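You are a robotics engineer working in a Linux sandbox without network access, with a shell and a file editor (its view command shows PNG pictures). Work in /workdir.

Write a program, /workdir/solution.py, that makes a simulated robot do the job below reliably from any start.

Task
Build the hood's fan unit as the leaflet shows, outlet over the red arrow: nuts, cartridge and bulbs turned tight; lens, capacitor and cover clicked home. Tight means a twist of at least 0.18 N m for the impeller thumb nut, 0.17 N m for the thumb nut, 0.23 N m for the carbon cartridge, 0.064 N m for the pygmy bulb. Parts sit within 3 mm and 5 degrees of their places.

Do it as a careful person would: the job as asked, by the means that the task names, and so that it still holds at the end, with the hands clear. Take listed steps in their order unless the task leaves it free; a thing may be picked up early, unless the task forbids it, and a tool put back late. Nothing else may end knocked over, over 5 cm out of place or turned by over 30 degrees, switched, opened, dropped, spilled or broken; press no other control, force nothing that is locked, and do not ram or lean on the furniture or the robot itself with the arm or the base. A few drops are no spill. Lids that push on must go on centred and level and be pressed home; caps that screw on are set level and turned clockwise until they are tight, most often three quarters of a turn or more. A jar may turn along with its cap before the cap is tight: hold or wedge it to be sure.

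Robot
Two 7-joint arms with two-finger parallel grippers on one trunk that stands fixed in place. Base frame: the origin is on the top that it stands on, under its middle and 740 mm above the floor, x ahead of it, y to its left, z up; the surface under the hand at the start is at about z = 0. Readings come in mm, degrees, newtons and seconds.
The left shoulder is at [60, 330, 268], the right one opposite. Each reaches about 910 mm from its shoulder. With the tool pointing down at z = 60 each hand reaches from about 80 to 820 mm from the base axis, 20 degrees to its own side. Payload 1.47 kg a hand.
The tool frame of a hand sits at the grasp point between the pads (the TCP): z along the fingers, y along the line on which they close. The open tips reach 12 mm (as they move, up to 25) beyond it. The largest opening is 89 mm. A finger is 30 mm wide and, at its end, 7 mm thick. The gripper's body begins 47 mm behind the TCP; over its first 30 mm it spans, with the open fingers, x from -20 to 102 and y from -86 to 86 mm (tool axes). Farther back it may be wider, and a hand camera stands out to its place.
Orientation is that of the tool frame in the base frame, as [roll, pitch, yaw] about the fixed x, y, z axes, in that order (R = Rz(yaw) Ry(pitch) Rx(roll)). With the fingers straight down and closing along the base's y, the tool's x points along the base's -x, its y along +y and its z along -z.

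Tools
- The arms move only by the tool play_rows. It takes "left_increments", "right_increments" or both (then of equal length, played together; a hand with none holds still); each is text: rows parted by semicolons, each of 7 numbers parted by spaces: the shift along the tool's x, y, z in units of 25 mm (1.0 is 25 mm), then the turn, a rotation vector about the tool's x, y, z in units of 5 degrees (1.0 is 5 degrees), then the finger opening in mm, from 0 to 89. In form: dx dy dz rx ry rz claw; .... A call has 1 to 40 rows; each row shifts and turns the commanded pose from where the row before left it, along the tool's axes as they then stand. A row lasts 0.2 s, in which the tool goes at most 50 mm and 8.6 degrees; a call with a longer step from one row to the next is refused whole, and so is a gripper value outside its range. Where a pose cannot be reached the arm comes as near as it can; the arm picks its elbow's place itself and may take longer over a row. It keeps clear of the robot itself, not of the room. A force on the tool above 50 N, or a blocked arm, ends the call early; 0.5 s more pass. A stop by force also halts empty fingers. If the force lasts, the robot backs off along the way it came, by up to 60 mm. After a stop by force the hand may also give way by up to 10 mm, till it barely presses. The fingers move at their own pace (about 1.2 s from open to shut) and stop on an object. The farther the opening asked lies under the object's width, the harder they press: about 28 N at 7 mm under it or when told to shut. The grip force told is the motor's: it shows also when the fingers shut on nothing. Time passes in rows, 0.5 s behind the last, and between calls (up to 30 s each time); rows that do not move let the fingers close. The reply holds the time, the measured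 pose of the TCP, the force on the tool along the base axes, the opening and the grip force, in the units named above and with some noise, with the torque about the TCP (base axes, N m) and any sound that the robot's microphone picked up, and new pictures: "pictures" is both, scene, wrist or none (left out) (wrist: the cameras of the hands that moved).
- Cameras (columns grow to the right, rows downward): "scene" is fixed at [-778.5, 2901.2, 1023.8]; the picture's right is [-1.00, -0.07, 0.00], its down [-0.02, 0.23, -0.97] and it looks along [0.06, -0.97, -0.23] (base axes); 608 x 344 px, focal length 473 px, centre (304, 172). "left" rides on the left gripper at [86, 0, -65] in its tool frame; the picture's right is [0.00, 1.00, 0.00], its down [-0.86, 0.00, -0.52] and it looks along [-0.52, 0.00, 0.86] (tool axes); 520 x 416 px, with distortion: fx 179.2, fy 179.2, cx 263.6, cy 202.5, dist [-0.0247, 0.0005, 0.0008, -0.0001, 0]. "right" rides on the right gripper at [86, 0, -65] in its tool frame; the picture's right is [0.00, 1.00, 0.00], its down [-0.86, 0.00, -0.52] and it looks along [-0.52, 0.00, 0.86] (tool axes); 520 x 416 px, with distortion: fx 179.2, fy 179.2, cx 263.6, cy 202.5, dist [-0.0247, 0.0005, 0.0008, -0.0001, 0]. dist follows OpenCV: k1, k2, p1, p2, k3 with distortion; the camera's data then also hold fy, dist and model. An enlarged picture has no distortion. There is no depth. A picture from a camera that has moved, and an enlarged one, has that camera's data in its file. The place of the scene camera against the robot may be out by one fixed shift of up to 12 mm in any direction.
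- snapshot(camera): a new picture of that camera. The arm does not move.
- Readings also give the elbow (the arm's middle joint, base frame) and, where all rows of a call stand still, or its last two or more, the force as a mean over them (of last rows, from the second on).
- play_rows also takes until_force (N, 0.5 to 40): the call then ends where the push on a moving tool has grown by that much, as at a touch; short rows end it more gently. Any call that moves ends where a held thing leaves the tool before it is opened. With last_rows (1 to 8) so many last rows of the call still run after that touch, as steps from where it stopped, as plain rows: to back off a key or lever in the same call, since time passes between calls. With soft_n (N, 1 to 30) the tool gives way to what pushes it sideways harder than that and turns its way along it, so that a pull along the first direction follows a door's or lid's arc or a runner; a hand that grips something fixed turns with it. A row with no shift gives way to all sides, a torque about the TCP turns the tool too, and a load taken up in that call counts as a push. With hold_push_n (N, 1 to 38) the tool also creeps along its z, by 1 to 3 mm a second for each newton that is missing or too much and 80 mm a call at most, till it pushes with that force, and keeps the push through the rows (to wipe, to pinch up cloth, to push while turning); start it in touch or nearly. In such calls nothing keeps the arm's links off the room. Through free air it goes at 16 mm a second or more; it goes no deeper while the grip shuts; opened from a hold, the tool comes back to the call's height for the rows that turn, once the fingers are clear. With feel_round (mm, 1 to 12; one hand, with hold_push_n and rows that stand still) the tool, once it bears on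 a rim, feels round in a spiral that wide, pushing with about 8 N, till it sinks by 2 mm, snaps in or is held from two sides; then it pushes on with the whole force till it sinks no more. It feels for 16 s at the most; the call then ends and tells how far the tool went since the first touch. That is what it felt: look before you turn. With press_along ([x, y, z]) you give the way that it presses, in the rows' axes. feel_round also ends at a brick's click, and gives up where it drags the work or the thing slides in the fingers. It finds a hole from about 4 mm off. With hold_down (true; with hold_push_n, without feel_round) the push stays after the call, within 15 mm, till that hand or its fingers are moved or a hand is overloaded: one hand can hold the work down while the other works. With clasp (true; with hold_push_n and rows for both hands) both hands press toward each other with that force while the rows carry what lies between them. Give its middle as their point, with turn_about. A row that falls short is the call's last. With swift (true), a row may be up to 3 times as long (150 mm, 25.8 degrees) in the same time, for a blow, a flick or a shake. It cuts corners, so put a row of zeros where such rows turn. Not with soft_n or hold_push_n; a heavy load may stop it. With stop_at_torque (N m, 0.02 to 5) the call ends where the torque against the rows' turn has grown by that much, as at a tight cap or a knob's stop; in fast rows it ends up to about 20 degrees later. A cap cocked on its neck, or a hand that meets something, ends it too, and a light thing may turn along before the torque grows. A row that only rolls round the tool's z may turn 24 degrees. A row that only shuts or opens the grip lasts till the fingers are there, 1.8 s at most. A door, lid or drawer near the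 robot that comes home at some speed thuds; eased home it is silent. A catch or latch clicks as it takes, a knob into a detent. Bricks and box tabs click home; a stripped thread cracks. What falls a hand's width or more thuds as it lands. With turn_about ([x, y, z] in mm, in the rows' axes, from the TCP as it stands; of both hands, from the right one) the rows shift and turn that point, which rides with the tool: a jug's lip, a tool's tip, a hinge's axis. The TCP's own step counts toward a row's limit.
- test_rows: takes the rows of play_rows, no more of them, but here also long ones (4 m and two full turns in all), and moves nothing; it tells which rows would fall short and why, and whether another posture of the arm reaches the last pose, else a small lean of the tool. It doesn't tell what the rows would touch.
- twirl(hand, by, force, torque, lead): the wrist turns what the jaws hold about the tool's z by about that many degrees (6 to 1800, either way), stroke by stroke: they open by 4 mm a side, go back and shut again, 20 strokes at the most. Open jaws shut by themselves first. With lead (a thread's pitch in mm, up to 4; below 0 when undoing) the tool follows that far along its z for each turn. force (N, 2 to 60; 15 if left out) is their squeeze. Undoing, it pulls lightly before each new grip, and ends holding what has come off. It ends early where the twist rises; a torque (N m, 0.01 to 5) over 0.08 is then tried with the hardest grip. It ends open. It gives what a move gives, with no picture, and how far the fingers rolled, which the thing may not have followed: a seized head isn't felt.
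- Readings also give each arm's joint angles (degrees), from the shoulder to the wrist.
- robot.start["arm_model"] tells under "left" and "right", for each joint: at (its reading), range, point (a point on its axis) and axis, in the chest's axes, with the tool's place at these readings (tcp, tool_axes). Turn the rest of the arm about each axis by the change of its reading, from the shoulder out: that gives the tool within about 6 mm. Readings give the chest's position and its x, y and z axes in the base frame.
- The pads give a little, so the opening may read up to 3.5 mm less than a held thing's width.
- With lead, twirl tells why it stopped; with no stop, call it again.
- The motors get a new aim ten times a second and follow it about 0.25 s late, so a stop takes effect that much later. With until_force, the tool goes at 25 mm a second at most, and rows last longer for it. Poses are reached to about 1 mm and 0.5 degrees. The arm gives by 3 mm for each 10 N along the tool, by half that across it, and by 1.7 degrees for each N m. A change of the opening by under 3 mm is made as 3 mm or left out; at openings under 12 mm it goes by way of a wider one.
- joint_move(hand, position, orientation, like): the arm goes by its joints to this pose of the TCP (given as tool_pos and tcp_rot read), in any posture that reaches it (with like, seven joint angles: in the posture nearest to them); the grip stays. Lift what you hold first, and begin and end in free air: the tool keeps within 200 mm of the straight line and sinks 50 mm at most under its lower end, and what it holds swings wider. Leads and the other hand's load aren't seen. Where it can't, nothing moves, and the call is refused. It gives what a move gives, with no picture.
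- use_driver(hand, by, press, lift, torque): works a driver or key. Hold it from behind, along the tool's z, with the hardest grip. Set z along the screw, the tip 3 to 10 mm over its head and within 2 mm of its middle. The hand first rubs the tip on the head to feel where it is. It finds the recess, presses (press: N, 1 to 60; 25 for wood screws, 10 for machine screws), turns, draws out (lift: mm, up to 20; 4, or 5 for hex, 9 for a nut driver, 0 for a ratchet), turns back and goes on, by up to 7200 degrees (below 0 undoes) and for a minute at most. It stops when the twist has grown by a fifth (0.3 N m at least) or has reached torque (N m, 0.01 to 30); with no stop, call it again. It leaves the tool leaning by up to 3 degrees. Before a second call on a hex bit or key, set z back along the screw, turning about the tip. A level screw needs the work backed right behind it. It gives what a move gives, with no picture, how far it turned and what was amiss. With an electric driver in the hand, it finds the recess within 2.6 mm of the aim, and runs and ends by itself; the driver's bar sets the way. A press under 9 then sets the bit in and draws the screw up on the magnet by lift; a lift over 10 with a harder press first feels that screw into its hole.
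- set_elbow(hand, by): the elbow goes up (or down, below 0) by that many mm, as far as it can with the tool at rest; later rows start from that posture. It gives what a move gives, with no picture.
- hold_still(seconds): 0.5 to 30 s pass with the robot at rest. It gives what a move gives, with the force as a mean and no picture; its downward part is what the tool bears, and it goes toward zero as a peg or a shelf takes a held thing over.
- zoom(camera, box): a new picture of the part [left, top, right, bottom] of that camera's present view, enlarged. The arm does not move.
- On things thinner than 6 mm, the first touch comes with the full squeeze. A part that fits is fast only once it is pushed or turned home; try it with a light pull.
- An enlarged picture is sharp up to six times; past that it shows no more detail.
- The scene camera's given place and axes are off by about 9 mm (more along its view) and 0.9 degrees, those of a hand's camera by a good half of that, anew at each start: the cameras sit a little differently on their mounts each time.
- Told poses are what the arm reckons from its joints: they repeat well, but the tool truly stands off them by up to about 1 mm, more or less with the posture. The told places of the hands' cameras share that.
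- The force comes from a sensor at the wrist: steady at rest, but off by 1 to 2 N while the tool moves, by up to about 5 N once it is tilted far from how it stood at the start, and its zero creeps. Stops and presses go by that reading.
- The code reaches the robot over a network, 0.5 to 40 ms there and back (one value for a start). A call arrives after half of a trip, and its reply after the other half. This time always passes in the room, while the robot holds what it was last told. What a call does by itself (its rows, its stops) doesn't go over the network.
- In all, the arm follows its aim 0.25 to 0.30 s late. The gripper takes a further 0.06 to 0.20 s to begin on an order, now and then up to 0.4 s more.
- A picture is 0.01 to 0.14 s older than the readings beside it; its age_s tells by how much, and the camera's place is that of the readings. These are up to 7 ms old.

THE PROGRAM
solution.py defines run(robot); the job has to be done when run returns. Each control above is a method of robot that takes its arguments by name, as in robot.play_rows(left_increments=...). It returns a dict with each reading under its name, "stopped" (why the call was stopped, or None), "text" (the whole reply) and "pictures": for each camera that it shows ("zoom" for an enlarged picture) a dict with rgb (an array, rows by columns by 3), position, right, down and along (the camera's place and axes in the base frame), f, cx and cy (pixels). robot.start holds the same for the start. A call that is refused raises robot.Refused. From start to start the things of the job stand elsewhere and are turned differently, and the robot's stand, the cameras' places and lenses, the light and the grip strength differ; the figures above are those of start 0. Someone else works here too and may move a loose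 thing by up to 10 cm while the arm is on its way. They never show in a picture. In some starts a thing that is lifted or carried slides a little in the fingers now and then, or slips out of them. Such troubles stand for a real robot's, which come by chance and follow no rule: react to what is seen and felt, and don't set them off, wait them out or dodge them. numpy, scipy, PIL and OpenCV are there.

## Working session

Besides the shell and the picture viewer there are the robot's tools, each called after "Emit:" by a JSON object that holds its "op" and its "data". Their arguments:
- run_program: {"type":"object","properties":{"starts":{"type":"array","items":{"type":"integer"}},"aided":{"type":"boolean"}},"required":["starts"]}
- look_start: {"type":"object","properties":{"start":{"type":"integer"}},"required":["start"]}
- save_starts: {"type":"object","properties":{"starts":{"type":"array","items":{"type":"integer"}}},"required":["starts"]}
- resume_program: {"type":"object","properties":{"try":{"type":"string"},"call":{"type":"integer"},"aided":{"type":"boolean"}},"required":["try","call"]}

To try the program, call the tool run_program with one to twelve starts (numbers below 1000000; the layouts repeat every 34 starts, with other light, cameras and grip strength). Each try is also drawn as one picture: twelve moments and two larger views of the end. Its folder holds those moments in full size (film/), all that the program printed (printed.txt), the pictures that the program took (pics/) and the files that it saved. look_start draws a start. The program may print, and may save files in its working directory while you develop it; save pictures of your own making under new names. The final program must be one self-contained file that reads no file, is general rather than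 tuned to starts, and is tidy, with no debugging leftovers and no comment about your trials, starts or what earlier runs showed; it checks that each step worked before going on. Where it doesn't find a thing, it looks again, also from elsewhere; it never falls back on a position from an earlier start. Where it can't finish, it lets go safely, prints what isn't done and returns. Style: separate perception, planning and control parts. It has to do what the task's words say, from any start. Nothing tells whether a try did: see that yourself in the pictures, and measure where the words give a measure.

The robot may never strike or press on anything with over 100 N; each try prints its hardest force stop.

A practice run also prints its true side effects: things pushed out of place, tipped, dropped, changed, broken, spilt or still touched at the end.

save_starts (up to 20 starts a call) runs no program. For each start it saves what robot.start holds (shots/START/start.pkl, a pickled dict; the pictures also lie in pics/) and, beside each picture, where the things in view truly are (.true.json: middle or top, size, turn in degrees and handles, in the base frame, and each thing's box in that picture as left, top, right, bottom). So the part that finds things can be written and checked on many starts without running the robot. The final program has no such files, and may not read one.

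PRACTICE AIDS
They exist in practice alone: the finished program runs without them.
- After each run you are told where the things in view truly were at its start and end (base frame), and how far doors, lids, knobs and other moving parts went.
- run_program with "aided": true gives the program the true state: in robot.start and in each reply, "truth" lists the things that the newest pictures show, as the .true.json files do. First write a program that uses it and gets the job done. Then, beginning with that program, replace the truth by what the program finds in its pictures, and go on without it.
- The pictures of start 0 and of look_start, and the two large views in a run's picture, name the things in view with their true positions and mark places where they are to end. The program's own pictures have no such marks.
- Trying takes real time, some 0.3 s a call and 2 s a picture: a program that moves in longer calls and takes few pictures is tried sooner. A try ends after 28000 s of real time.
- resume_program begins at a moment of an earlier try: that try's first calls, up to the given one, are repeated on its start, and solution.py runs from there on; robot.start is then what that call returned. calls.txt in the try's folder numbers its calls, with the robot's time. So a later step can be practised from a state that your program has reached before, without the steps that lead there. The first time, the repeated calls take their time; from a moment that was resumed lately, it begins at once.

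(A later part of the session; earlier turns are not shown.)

```bash
cd /workdir; wc -l src/*.py; cat src/a_geometry.py; cat src/b_parts.py
```

```text
   266 src/a_geometry.py
   287 src/b_parts.py
   525 src/c_perception.py
   105 src/d_kinematics.py
   335 src/e_planning.py
   180 src/f_control.py
   627 src/h_job.py
  2325 total
import itertools
import math
from collections import Counter
from dataclasses import dataclass, field
from functools import cached_property, lru_cache, partial

import cv2
import numpy as np
from scipy import ndimage
from scipy.spatial import ConvexHull, cKDTree
from scipy.spatial.transform import Rotation

# =============================================================================
# Geometry: poses (4 x 4 matrices; mm and degrees) and solids
# =============================================================================

X, Y, Z = np.eye(3)


def unit(v):
    v = np.asarray(v, float)
    return v / np.maximum(np.linalg.norm(v, axis=-1, keepdims=True), 1e-12)


def wrap(angle, period=360.0):
    return (angle + period / 2) % period - period / 2


def pose(position=(0, 0, 0), rotation=None):
    result = np.eye(4)
    result[:3, 3] = position
    if rotation is not None:
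        result[:3, :3] = rotation
    return result


def shift(x=0.0, y=0.0, z=0.0):
    return pose((x, y, z))


def turn(axis, angle):
    """The pose turned by `angle` about `axis` through the origin."""
    x, y, z = unit(axis)
    k = np.array([[0, -z, y], [z, 0, -x], [-y, x, 0]])
    a = np.radians(angle)
    return pose(rotation=np.eye(3) + np.sin(a) * k + (1 - np.cos(a)) * k @ k)


def twist(vector):
    """The pose for a shift (first three numbers) and a rotation vector (last three)."""
    result = turn(vector[3:], np.linalg.norm(vector[3:]))
    result[:3, 3] = vector[:3]
    return result


def rotation_vector(frame):
    return Rotation.from_matrix(frame[:3, :3]).as_rotvec(degrees=True)


def inverse(frame):
    return pose(-frame[:3, :3].T @ frame[:3, 3], frame[:3, :3].T)


def apply(frame, points):
    return np.asarray(points, float) @ frame[:3, :3].T + frame[:3, 3]


def heading(vector):
    return np.degrees(np.arctan2(vector[1], vector[0]))


def angle_between(a, b):
    return np.degrees(np.arccos(np.clip(unit(a) @ unit(b), -1, 1)))


def polar(radius, angle):
    return radius * np.cos(np.radians(angle)), radius * np.sin(np.radians(angle))


def sample_count(length):
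    return int(np.clip(length / 1.5, 3, 90))


def line(a, b):
    """Points and tangents along a straight edge."""
    a, b = np.array(a, float), np.array(b, float)
    n = sample_count(np.linalg.norm(b - a))
    return a + (np.arange(n)[:, None] + 0.5) / n * (b - a), np.tile(unit(b - a), (n, 1))


def circle(x, y, z, radius, span=(0, 360)):
    """Points and tangents along a level circle or arc."""
    n = sample_count(max(np.radians(span[1] - span[0]) * radius, 24))
    a = np.radians(span[0] + (np.arange(n) + 0.5) / n * (span[1] - span[0]))
    points = np.stack([x + radius * np.cos(a), y + radius * np.sin(a), np.full(n, z)], 1)
    return points, np.stack([-np.sin(a), np.cos(a), np.zeros(n)], 1)


def outline(corners):
    return [line(a, b) for a, b in zip(corners, [*corners[1:], corners[0]])]


def prism_distance(across, along):
    return np.hypot(np.maximum(across, 0), np.maximum(along, 0)) + np.minimum(np.maximum(across, along), 0)


class Round:
    """An upright cylinder, cone or tube, or a sector of one.

    `rims` names the rims that show as edges: top, bottom, and the same for the bore in capitals.
    """

    def __init__(self, radius, z0, z1, at=(0, 0), bore=0.0, top=None, span=(0, 360), rims="tbT"):
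        self.radius, self.z0, self.z1, self.at = radius, z0, z1, np.array(at, float)
        self.bore, self.top, self.span, self.rims = bore, radius if top is None else top, span, rims

    def distance(self, points):
        dx, dy, z = points[..., 0] - self.at[0], points[..., 1] - self.at[1], points[..., 2]
        r = np.hypot(dx, dy)
        slope = (self.top - self.radius) / (self.z1 - self.z0)
        across = (r - self.radius - slope * (np.clip(z, self.z0, self.z1) - self.z0)) / np.hypot(1, slope)
        if self.bore:
            across = np.maximum(across, self.bore - r)
        if self.span != (0, 360):
            off = np.abs(wrap(np.degrees(np.arctan2(dy, dx)) - np.mean(self.span))) - np.ptp(self.span) / 2
            across = np.maximum(across, r * np.sin(np.radians(np.clip(off, -90, 90))))
        return prism_distance(across, np.maximum(self.z0 - z, z - self.z1))

    def edges(self, eye):
        rims = {"t": (self.z1, self.top), "b": (self.z0, self.radius),
                "T": (self.z1, self.bore), "B": (self.z0, self.bore)}
        found = [circle(*self.at, *rims[key], self.span) for key in self.rims if rims[key][1]]
        slope = (self.top - self.radius) / (self.z1 - self.z0)
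        ratio = (self.radius + slope * (eye[2] - self.z0)) / max(np.linalg.norm(eye[:2] - self.at), 1e-6)
        if abs(ratio) < 1 and self.z1 - self.z0 > 3.5:
            for side in (-1, 1):
                a = heading(eye[:2] - self.at) + side * np.degrees(np.arccos(ratio))
                if (a - self.span[0]) % 360 <= np.ptp(self.span):
                    found.append(line([*(self.at + polar(self.radius, a)), self.z0],
                                      [*(self.at + polar(self.top, a)), self.z1]))
        return found

    def bounds(self):
        r = max(self.radius, self.top)
        return [*(self.at - r), self.z0], [*(self.at + r), self.z1]


class Scroll:
    """An upright wall whose outer radius changes evenly with the angle."""

    def __init__(self, span, radii, thickness, height):
        self.span, self.radii, self.thickness, self.height = span, radii, thickness, height

    def radius(self, angle):
        return np.interp(angle, self.span, self.radii)

    def distance(self, points):
        r, middle = np.hypot(points[..., 0], points[..., 1]), np.mean(self.span)
        off = wrap(np.degrees(np.arctan2(points[..., 1], points[..., 0])) - middle)
        across = np.abs(r - self.radius(middle + off) + self.thickness / 2) - self.thickness / 2
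        beyond = r * np.sin(np.radians(np.clip(np.abs(off) - np.ptp(self.span) / 2, -90, 90)))
        return prism_distance(np.maximum(across, beyond), np.abs(points[..., 2] - self.height / 2) - self.height / 2)

    def edges(self, eye):
        angles, found = np.linspace(*self.span, 130), []
        for inset, z in itertools.product((0, self.thickness), (0, self.height)):
            points = np.stack([*polar(self.radius(angles) - inset, angles), np.full(len(angles), z)], 1)
            found.append((points, unit(np.gradient(points, axis=0))))
        return found

    def bounds(self):
        r = max(self.radii)
        return [-r, -r, 0], [r, r, self.height]


class Block:
    """A box. `rims` names the edges that show: top, bottom and vertical."""

    def __init__(self, size, z0, z1, at=(0, 0), yaw=0.0, rims="tbv"):
        self.half = np.array([size[0], size[1], z1 - z0]) / 2
        self.frame = shift(*at, (z0 + z1) / 2) @ turn(Z, yaw)
        self.back, self.rims = inverse(self.frame), rims

    def distance(self, points):
        d = np.abs(apply(self.back, points)) - self.half
        return prism_distance(prism_distance(d[..., 0], d[..., 1]), d[..., 2])

    def corners(self, level):
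        return apply(self.frame, np.array([[1, 1, level], [-1, 1, level], [-1, -1, level], [1, -1, level]]) * self.half)

    def edges(self, eye):
        top, bottom = self.corners(1), self.corners(-1)
        kinds = {"t": outline(top), "b": outline(bottom), "v": [line(a, b) for a, b in zip(top, bottom)]}
        return [edge for key in self.rims for edge in kinds[key]]

    def bounds(self):
        corners = np.r_[self.corners(1), self.corners(-1)]
        return corners.min(0), corners.max(0)


class Hull:
    """The convex hull of some corners. Its distance errs on the near side."""

    def __init__(self, corners):
        self.corners = np.array(corners, float)
        self.planes = np.unique(ConvexHull(self.corners).equations.round(6), axis=0)

    def distance(self, points):
        return (self.planes[:, :3] @ points.T + self.planes[:, 3:]).max(0)

    def edges(self, eye):
        return []

    def bounds(self):
        return self.corners.min(0), self.corners.max(0)


class Shape:
    """A union of solids, with flat marks on it. A clear shape hides nothing."""

    def __init__(self, solids, marks=(), clear=False):
        self.solids, self.marks, self.clear = list(solids), list(marks), clear
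        bounds = np.array([solid.bounds() for solid in self.solids])
        self.low, self.high = bounds[:, 0].min(0), bounds[:, 1].max(0)
        self.middle = (self.low + self.high) / 2
        self.reach = np.linalg.norm(self.high - self.low) / 2

    def distance(self, points):
        return np.min([solid.distance(points) for solid in self.solids], axis=0)

    @cached_property
    def surface(self):
        """Points all over the surface, a few millimetres apart."""
        found = []
        for solid in self.solids:
            low, high = np.array(solid.bounds(), float)
            step = np.clip(np.sort(high - low)[1] / 30, 2.5, 7.0)
            axes = [np.linspace(a, b, int((b - a) / step) + 2) for a, b in zip(low, high)]
            grid = np.stack(np.meshgrid(*axes), -1).reshape(-1, 3)
            grid = grid[np.abs(solid.distance(grid)) < 0.55 * step]
            slope = np.stack([solid.distance(grid + 0.1 * e) - solid.distance(grid - 0.1 * e) for e in (X, Y, Z)], 1)
            found.append(grid - solid.distance(grid)[:, None] * unit(slope))
        points = np.concatenate(found)
        return points[self.distance(points) > -1.0]

    def edges(self, eye):
        found = [edge for solid in self.solids for edge in solid.edges(eye)] + self.marks
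        return np.concatenate([e[0] for e in found]), np.concatenate([e[1] for e in found])

    def hides(self, points, eye, margin=-0.15):
        """Whether the shape, grown by `margin`, stands between each point and the eye."""
        rays = unit(eye - points)
        nearest = np.einsum("ij,ij->i", self.middle - points, rays)
        miss = np.linalg.norm(points + rays * nearest[:, None] - self.middle, axis=1)
        along = np.maximum(nearest - self.reach - abs(margin), 0.5)
        end = np.minimum(nearest + self.reach + abs(margin), np.linalg.norm(eye - points, axis=1))
        hidden = np.zeros(len(points), bool)
        live = np.flatnonzero((miss < self.reach + abs(margin)) & (along < end))
        for step in range(60):
            if not len(live):
                break
            gap = self.distance(points[live] + rays[live] * along[live, None]) - margin
            hidden[live[gap < 0]] = True
            along[live] += np.maximum(gap, 0.5 + 0.05 * step)
            live = live[(gap >= 0) & (along[live] < end[live])]
        return hidden


# =============================================================================
# Models: the hand, the parts, and where the leaflet puts them
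# =============================================================================

FULL_OPENING = 89.0
FINGER_HALF_WIDTH = 15.0
CAMERA = pose((86, 0, -65), np.array([[0, 1, 0], [-0.856, 0, -0.517], [-0.517, 0, 0.856]]).T)


def finger_reach(opening):
    """How far the fingertips stand beyond the TCP."""
    return np.sqrt(55.0 ** 2 - (opening / 2 - 9) ** 2) - 29.5


@lru_cache(maxsize=None)
def hand_shape(opening):
    """The gripper and its camera in the tool frame."""
    def slab(half_width, profile):
        return Hull([(x, y, z) for x in (-half_width, half_width) for y, z in profile])

    def box(x, y, z):
        return Hull(list(itertools.product(x, y, z)))

    pad, tip = opening / 2, finger_reach(opening)
    knuckle, rise = 56 + 0.35 * opening, -36 - 0.36 * max(opening, 15)
    finger = [(pad, tip), (pad + 7, tip), (pad + 15, tip - 18), (pad + 15, tip - 43), (pad, tip - 43)]
    linkage = [(pad + 2, tip - 41), (pad + 16, tip - 41), (knuckle, rise), (knuckle, rise - 14), (52, -88), (10, -52)]
    solids = [slab(half_width, [(side * y, z) for y, z in profile])
              for side in (-1, 1) for half_width, profile in ((FINGER_HALF_WIDTH, finger), (13, linkage))]
    solids.append(Hull([(a * x, b * 52, z) for a in (-1, 1) for b in (-1, 1) for x, z in ((23, -47), (38, -157))]))
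    solids.append(Hull([(*polar(46, a), z) for a in range(0, 360, 45) for z in (-157, -215)]))
    solids.append(box((-57, -25), (-18, 18), (-122, -82)))
    camera = [box((74, 111), (-14, 14), (-99, -61)), box((30, 100), (-8, 8), (-132, -94))]
    return Shape(solids + camera), Shape(solids)


@dataclass(eq=False)
class Grasp:
    frame: np.ndarray   # the tool in the part's frame
    width: float        # of the part between the pads
    opening: float      # of the fingers on the way there
    cost: float = 0.0


def pinch(frame, width, low, pitch=0.0, x=0.0, play=16.0, cost=0.0):
    """Two grasps, with the camera either way, that close along the y axis of `frame`.

    The hand comes down that frame's z axis, leaning by `pitch` toward its x axis. The fingertips
    end with their middle at `x` and their lowest corner at the height `low`.
    """
    tips = shift(x, 0, low + FINGER_HALF_WIDTH * abs(np.sin(np.radians(pitch))))
    tool = frame @ tips @ turn(Y, pitch) @ shift(z=finger_reach(width)) @ turn(Y, 180)
    return [Grasp(tool @ turn(Z, flip), width, min(width + play, FULL_OPENING), cost) for flip in (0, 180)]


def squat_grasps(width, low):
    """Grasps on an upright round part: from straight above or, at a cost, leaning."""
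    return [grasp for pitch, x in ((0, 0), (15, -6), (30, -7), (45, -8))
            for grasp in pinch(pose(), width, low, pitch, x, cost=pitch / 5)]


def righting_grasps(width, low, pitches, cost):
    """Grasps on a round part that serve both where it stands and where it lies."""
    return [grasp for pitch in pitches for grasp in pinch(
        pose(), width, low, pitch, FINGER_HALF_WIDTH * np.cos(np.radians(pitch)) - width / 2 + 2, play=20, cost=cost)]


def slender_grasps(width, low):
    return pinch(pose(), width, low + 7) + righting_grasps(width, low, (30, 45, 60, 90), 1.0)


def cramped_grasps(width, low, places, cost=0.0):
    """Grasps with hardly any play on a lying round part, at these places (height on its axis, pitch)."""
    return [grasp for z, pitch in places
            for grasp in pinch(shift(z=z) @ turn(Y, 90), width, low, pitch, play=6.5, cost=cost + abs(pitch) / 15)]


def pressing(top):
    """The fingertips, a little apart, on the middle of a part's top."""
    leaning = [grasp for pitch, x in ((15, -13), (30, -12), (45, -10), (60, -7))
               for grasp in pinch(pose(), 11, top, pitch, x, play=0, cost=3 + pitch / 6)]
    return pinch(pose(), 11, top, play=0)[:1] + leaning


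def spins(count):
    return [turn(Z, 360 * i / count) for i in range(count)]


@dataclass(eq=False)
class Part:
    name: str
    shape: Shape
    colours: dict = field(default_factory=dict)                # its main colour, and the solids that show others
    symmetry: list = field(default_factory=lambda: spins(1))   # poses that leave the part as it is
    grasps: list = field(default_factory=list)
    rests: list = field(default_factory=lambda: [pose()])      # how it can stand or lie on the table
    last_resorts: list = field(default_factory=list)           # grasps for where there is no room for the others
    squeeze: float = 9.0                                       # how far under its width the fingers aim
    ends_alike: bool = False                                   # whether its outline leaves open which end is up

    @cached_property
    def spills(self):
        """How it may lie after a fall: at rest, leaning on something, on its side or on its head."""
        tilts = [turn(Y, angle) @ pose(-self.shape.middle) for angle in (25, 50, 90, 180)]
        return self.rests + [shift(z=-apply(tilt, self.shape.surface)[:, 2].min()) @ tilt for tilt in tilts]


@dataclass(eq=False)
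class Thing:
    """A part at a place in the base frame."""
    part: Part
    frame: np.ndarray

    @property
    def middle(self):
        return apply(self.frame, self.part.shape.middle)

    def surface(self):
        return apply(self.frame, self.part.shape.surface)

    def hides(self, points, eye, margin):
        back = inverse(self.frame)
        return self.part.shape.hides(apply(back, points), apply(back, eye), margin)


def lying(radius, length):
    return shift(-length / 2, 0, radius) @ turn(Y, 90)


ROUND = spins(24)
PLATE_TOP = 12.0
FAN = np.array([-45.0, 28.0])
STUDS = [FAN + polar(36, angle) for angle in (90, 210, 330)]
RODS = [FAN + (side * 89, 0) for side in (-1, 1)]
LAMP, TERMINAL, CLIP = np.array([112.0, 28.0]), np.array([-90.0, -90.0]), np.array([30.0, -90.0])
SOCKETS = [LAMP + (0, side * 35) for side in (-1, 1)]
ARROW = [(-117, 102.5, PLATE_TOP), (-87, 102.5, PLATE_TOP), (-102, 121, PLATE_TOP)]

PLATE = Part("plate", Shape(
    [Block((300, 250), 4, PLATE_TOP, rims="t"), Block((41, 121), PLATE_TOP, 20, LAMP, rims="tv"),
     Block((45, 29), PLATE_TOP, 23.3, TERMINAL, rims="tv"), Round(16.7, PLATE_TOP, 26, CLIP, bore=13),
     Hull([*ARROW, *(ARROW - 6 * Z)]),
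     *[Round(3, PLATE_TOP, 32, at, rims="b") for at in STUDS],
     *[Round(2.9, PLATE_TOP, 120, at, rims="b") for at in RODS],
     *[Round(12.4, 20, 40, at, bore=7.5) for at in SOCKETS]],
    [*[circle(*(TERMINAL + (x, y)), 24.5, 2.85) for x in (-13, 0, 13) for y in (-7, 7)],
     *outline(ARROW)]),
    {"pale": None, "dark": 3, "red": 4},
    grasps=[grasp for y in (-40, 40) for grasp in pinch(shift(*(LAMP + (0, y))) @ turn(Z, 90), 41, 13.5)])

GROMMET = Part("grommet", Shape([Round(8.9, 0, 9, bore=3.5)]), {"orange": None}, ROUND, squat_grasps(17.8, 1.8),
               squeeze=7.5)

MOTOR = Part("motor", Shape(
    [Round(26.1, 0, 36.6, rims="b"), Round(9, 36.6, 39.4), Round(3, 39.4, 60, rims="b"),
     *[Round(8.75, 0, 2.8, polar(36, angle), bore=3.58, rims="tT") for angle in (90, 210, 330)]],
    [circle(0, 0, 8.4, 26.2), circle(0, 0, 28.6, 26.2)]),
    {"pale": None}, spins(3),
    [grasp for angle in range(0, 60, 15) for pitch in (0, -17, 17, -32, 32)
     for grasp in pinch(turn(Z, angle), 52.2, 13.5, pitch, cost=abs(pitch) / 8)])

IMPELLER = Part("impeller", Shape(
    [Round(55, 33.5, 36, bore=43.8), Round(54, 0, 3.5, rims="b"), Round(53, 3.5, 33.5, bore=45, rims=""),
     Round(10.55, 3.5, 8.35, bore=3.5)]),
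    {"grey": None}, ROUND,
    [grasp for pitch in (0, -17, 17, -32, 32)
     for grasp in pinch(shift(y=48.2), 13.6, 12, pitch, play=14, cost=abs(pitch) / 8)])

IMPELLER_NUT = Part("impeller nut", Shape([Round(7.8, 0, 16.2, rims="b"), Round(12.7, 16.2, 27.1)]),
                    {"red": None}, ROUND, squat_grasps(25.2, 13) + righting_grasps(25.2, 6, (45, 60), 14.0))

VOLUTE = Scroll((-180, 122), (80.9, 66.85), 4, 90)
HOUSING = Part("housing", Shape(
    [VOLUTE, Block((4, 89.5), 0, 90, (-78.9, 44.75), rims="tb"), Block((4, 38.5), 0, 90, (-34.2, 70.25)),
     Block((48.7, 28.1), 87, 90, (-56.55, 75.45), rims="t"),
     *[Round(8.65, 0, 90, (side * 89, 0), bore=3.6) for side in (-1, 1)]]),
    {"dark": None},
    grasps=[grasp for pitch in (0, -20, 20) for wall, low, cost in (
        (shift(-78.9, 38) @ turn(Z, 90), 62, 0), (turn(Z, -237) @ shift(y=VOLUTE.radius(-150) - 2.7), 73, 4),
        (turn(Z, -197) @ shift(y=VOLUTE.radius(-110) - 2.7), 75, 4))
        for grasp in pinch(wall, 4.5, low, pitch, play=11, cost=cost + abs(pitch) / 8)])

GUARD = Part("guard", Shape(
    [Round(81.8, 0, 4.1, rims="t"), Round(11.9, 0, 21, rims="t"),
     *[Round(10.9, 0, 4.1, (side * 89, 0), bore=4.05, rims="tT") for side in (-1, 1)]], [circle(0, 0, 4.1, 51.8)]),
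    {"dark": None}, spins(2),
    [grasp for angle in range(0, 180, 15) for pitch, x in ((0, 0), (-25, 7), (25, -7))
     for grasp in pinch(turn(Z, angle), 23.8, 6.5, pitch, x, cost=abs(pitch) / 6)[:1]])

THUMB_NUT = Part("thumb nut", Shape([Round(12.5, 5.3, 16.8, bore=3.2), Round(7.5, 0, 5.3, rims="")]),
                 {"yellow": None}, ROUND, squat_grasps(25, 2.8) + righting_grasps(25, 1.2, (50, 65), 14.0))

CARTRIDGE = Part("cartridge", Shape(
    [Round(60.1, 0, 22.1), Block((55.7, 12.1), 22.1, 39.5, rims="tv")], [circle(0, 0, 22.1, 55.7)]),
    {"dark": None, "blue": 1}, spins(2),
    [pinch(pose(), 12.1, 24.5, pitch, cost=abs(pitch) / 4)[0] for pitch in (0, -20, 20)])


BULB = Part("bulb", Shape(
    [Round(6.8, 4, 21.7, rims=""), Round(3, 0, 4, top=6.8, rims=""), Round(7.5, 21.7, 29.6, top=13, rims="b"),
     Round(13, 29.6, 47, rims=""), Round(13, 47, 54.2, top=10.3, rims="t"), Round(10.3, 54.2, 57, top=3, rims="")]),
    {"pale": None}, ROUND, slender_grasps(26, 23), [lying(13, 57)],
    cramped_grasps(26, -5.5, [(39, 0), (30, -20), (48, 20), (30, -40), (48, 40), (55, 0)])
    + cramped_grasps(13.6, -3.8, [(5, 0), (-3, 0), (5, -20), (-5, -20), (-3, -40), (18, 40)], cost=2.0)
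    + pinch(shift(z=28.5) @ turn(Y, 90) @ turn(Z, 90), 57, -5.5, play=9, cost=4.0))

NESTS = [shift(x, 0, 4) for x in (-28, 28)]   # where bulbs stand in their holder
HOLDER = Part("bulb holder", Shape([Block((100, 40), 0, 20)], [circle(nest[0, 3], 0, 20, 7.85) for nest in NESTS]),
              {"beige": None}, spins(2))

CAPACITOR = Part("capacitor", Shape([Round(12.4, 0, 51)]), {"blue": None}, ROUND, slender_grasps(24.8, 20),
                 [pose(), lying(12.4, 51)],
                 cramped_grasps(24.8, -5.5, [(z, pitch) for z in (15, 36) for pitch in (0, -20, 20, -40, 40)]), ends_alike=True)

COVER = Part("cover", Shape([Block((53.9, 37.9), 0, 21.9)]), {"yellow": None}, spins(2),
             [grasp for angle, width in ((0, 37.9), (90, 53.9)) for pitch, x in ((0, 0), (15, 0), (30, 0), (45, 3), (60, 0))
              for grasp in pinch(turn(Z, angle), width, 3, pitch, x, play=16 - pitch / 10, cost=pitch / 15)])


def lens_grasps():
    """Across its width from the closed side, or across its height by a corner."""
    grasps = [grasp for x in (0, 20, 40) for grasp in pinch(turn(Z, 90), 50, 48, 0, x, cost=x / 15)]
    flanks = [shift(z=38) @ turn(Y, side * 90) @ turn(Z, 90) for side in (-1, 1)]
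    for flank in flanks:
        grasps += pinch(flank, 76, 0, cost=1.0)
    for pitch in (30, 45, 60):
        grasps += pinch(turn(Z, 90), 50, 39, pitch, 44, cost=3.0)
        for flank in flanks:
            grasps += pinch(flank, 76, -6, pitch, 47, cost=1.0)
    return grasps


LENS = Part("lens", Shape([Block((50, 130), 0, 76)], clear=True), {"pale": None}, spins(2), lens_grasps(),
            [pose(), shift(-38, 0, 25) @ turn(Y, 90), shift(0, 38, 65) @ turn(X, 90)], ends_alike=True)

BOARD = [(-210, -96, 3), (210, -96, 3), (210, 70, 265), (-210, 70, 265)]
LEAFLET = Part("leaflet", Shape([Hull([*BOARD, *(BOARD + 10 * Y)])], outline(BOARD)), {"pale": None})
BURNER = Part("burner crown", Shape([Round(30, 0, 14)]), {"yellow": None}, ROUND)   # not to be taken for the cover


@dataclass(frozen=True)
class Thread:
    twist: float   # N m that make it tight
    pitch: float
    pace: float    # degrees a row while it runs free
    snug: float    # N m at which it no longer does
    step: float    # degrees at a time from there on


@dataclass(eq=False)
class Seat:
    """Where a part belongs on the plate."""
    name: str
    part: Part
    frame: np.ndarray      # in the plate's frame
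    entry: float           # how far above it the part first meets its guide
    gap: float = 2.6       # how far above it the part may be let go, to sink or be turned or pressed home
    thread: Thread = None
    push: float = 0.0      # the force that presses it home
    clicks: bool = False


NUT = partial(Thread, pitch=1.0, pace=23.5, snug=0.11, step=5.0)
SNAP = {"gap": 5.0, "push": 30.0, "clicks": True}

STEPS = [
    *[Seat(f"grommet {i + 1}", GROMMET, shift(*at, PLATE_TOP), 20, 9.0, push=8.0) for i, at in enumerate(STUDS)],
    Seat("motor", MOTOR, shift(*FAN, 21), 11),
    Seat("impeller", IMPELLER, shift(*FAN, 60.3), 21, 9.0),
    Seat("impeller nut", IMPELLER_NUT, shift(*FAN, 68.6), 13, 7.8, NUT(0.18)),
    Seat("housing", HOUSING, shift(*FAN, PLATE_TOP), 108),
    Seat("guard", GUARD, shift(*FAN, 102), 18),
    *[Seat(f"thumb nut {i + 1}", THUMB_NUT, shift(*at, 106), 14, 7.8, NUT(0.17)) for i, at in enumerate(RODS)],
    Seat("cartridge", CARTRIDGE, shift(*FAN, 106.8), 17.2, 4.5, Thread(0.23, 3.0, 4.0, 0.13, 1.5)),
    *[Seat(f"bulb {i + 1}", BULB, shift(*at, 22.5), 17.5, 7.8, Thread(0.064, 2.8, 8.0, 0.07, 3.0))
      for i, at in enumerate(SOCKETS)],
    Seat("cover", COVER, shift(*TERMINAL, PLATE_TOP), 13, **SNAP),
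    Seat("capacitor", CAPACITOR, shift(*CLIP, PLATE_TOP), 14, **SNAP),
    Seat("lens", LENS, shift(*LAMP, PLATE_TOP), 66, **SNAP),
]

# What stands on the table at the start. Each group is sought in what those before it leave unexplained.
STOCK = [{LEAFLET: 1, HOUSING: 1, GUARD: 1, CARTRIDGE: 1, IMPELLER: 1},
         {MOTOR: 1, LENS: 1, HOLDER: 1, BURNER: 1, COVER: 1, CAPACITOR: 1},
         {BULB: 2, IMPELLER_NUT: 1, THUMB_NUT: 2, GROMMET: 3}]
```

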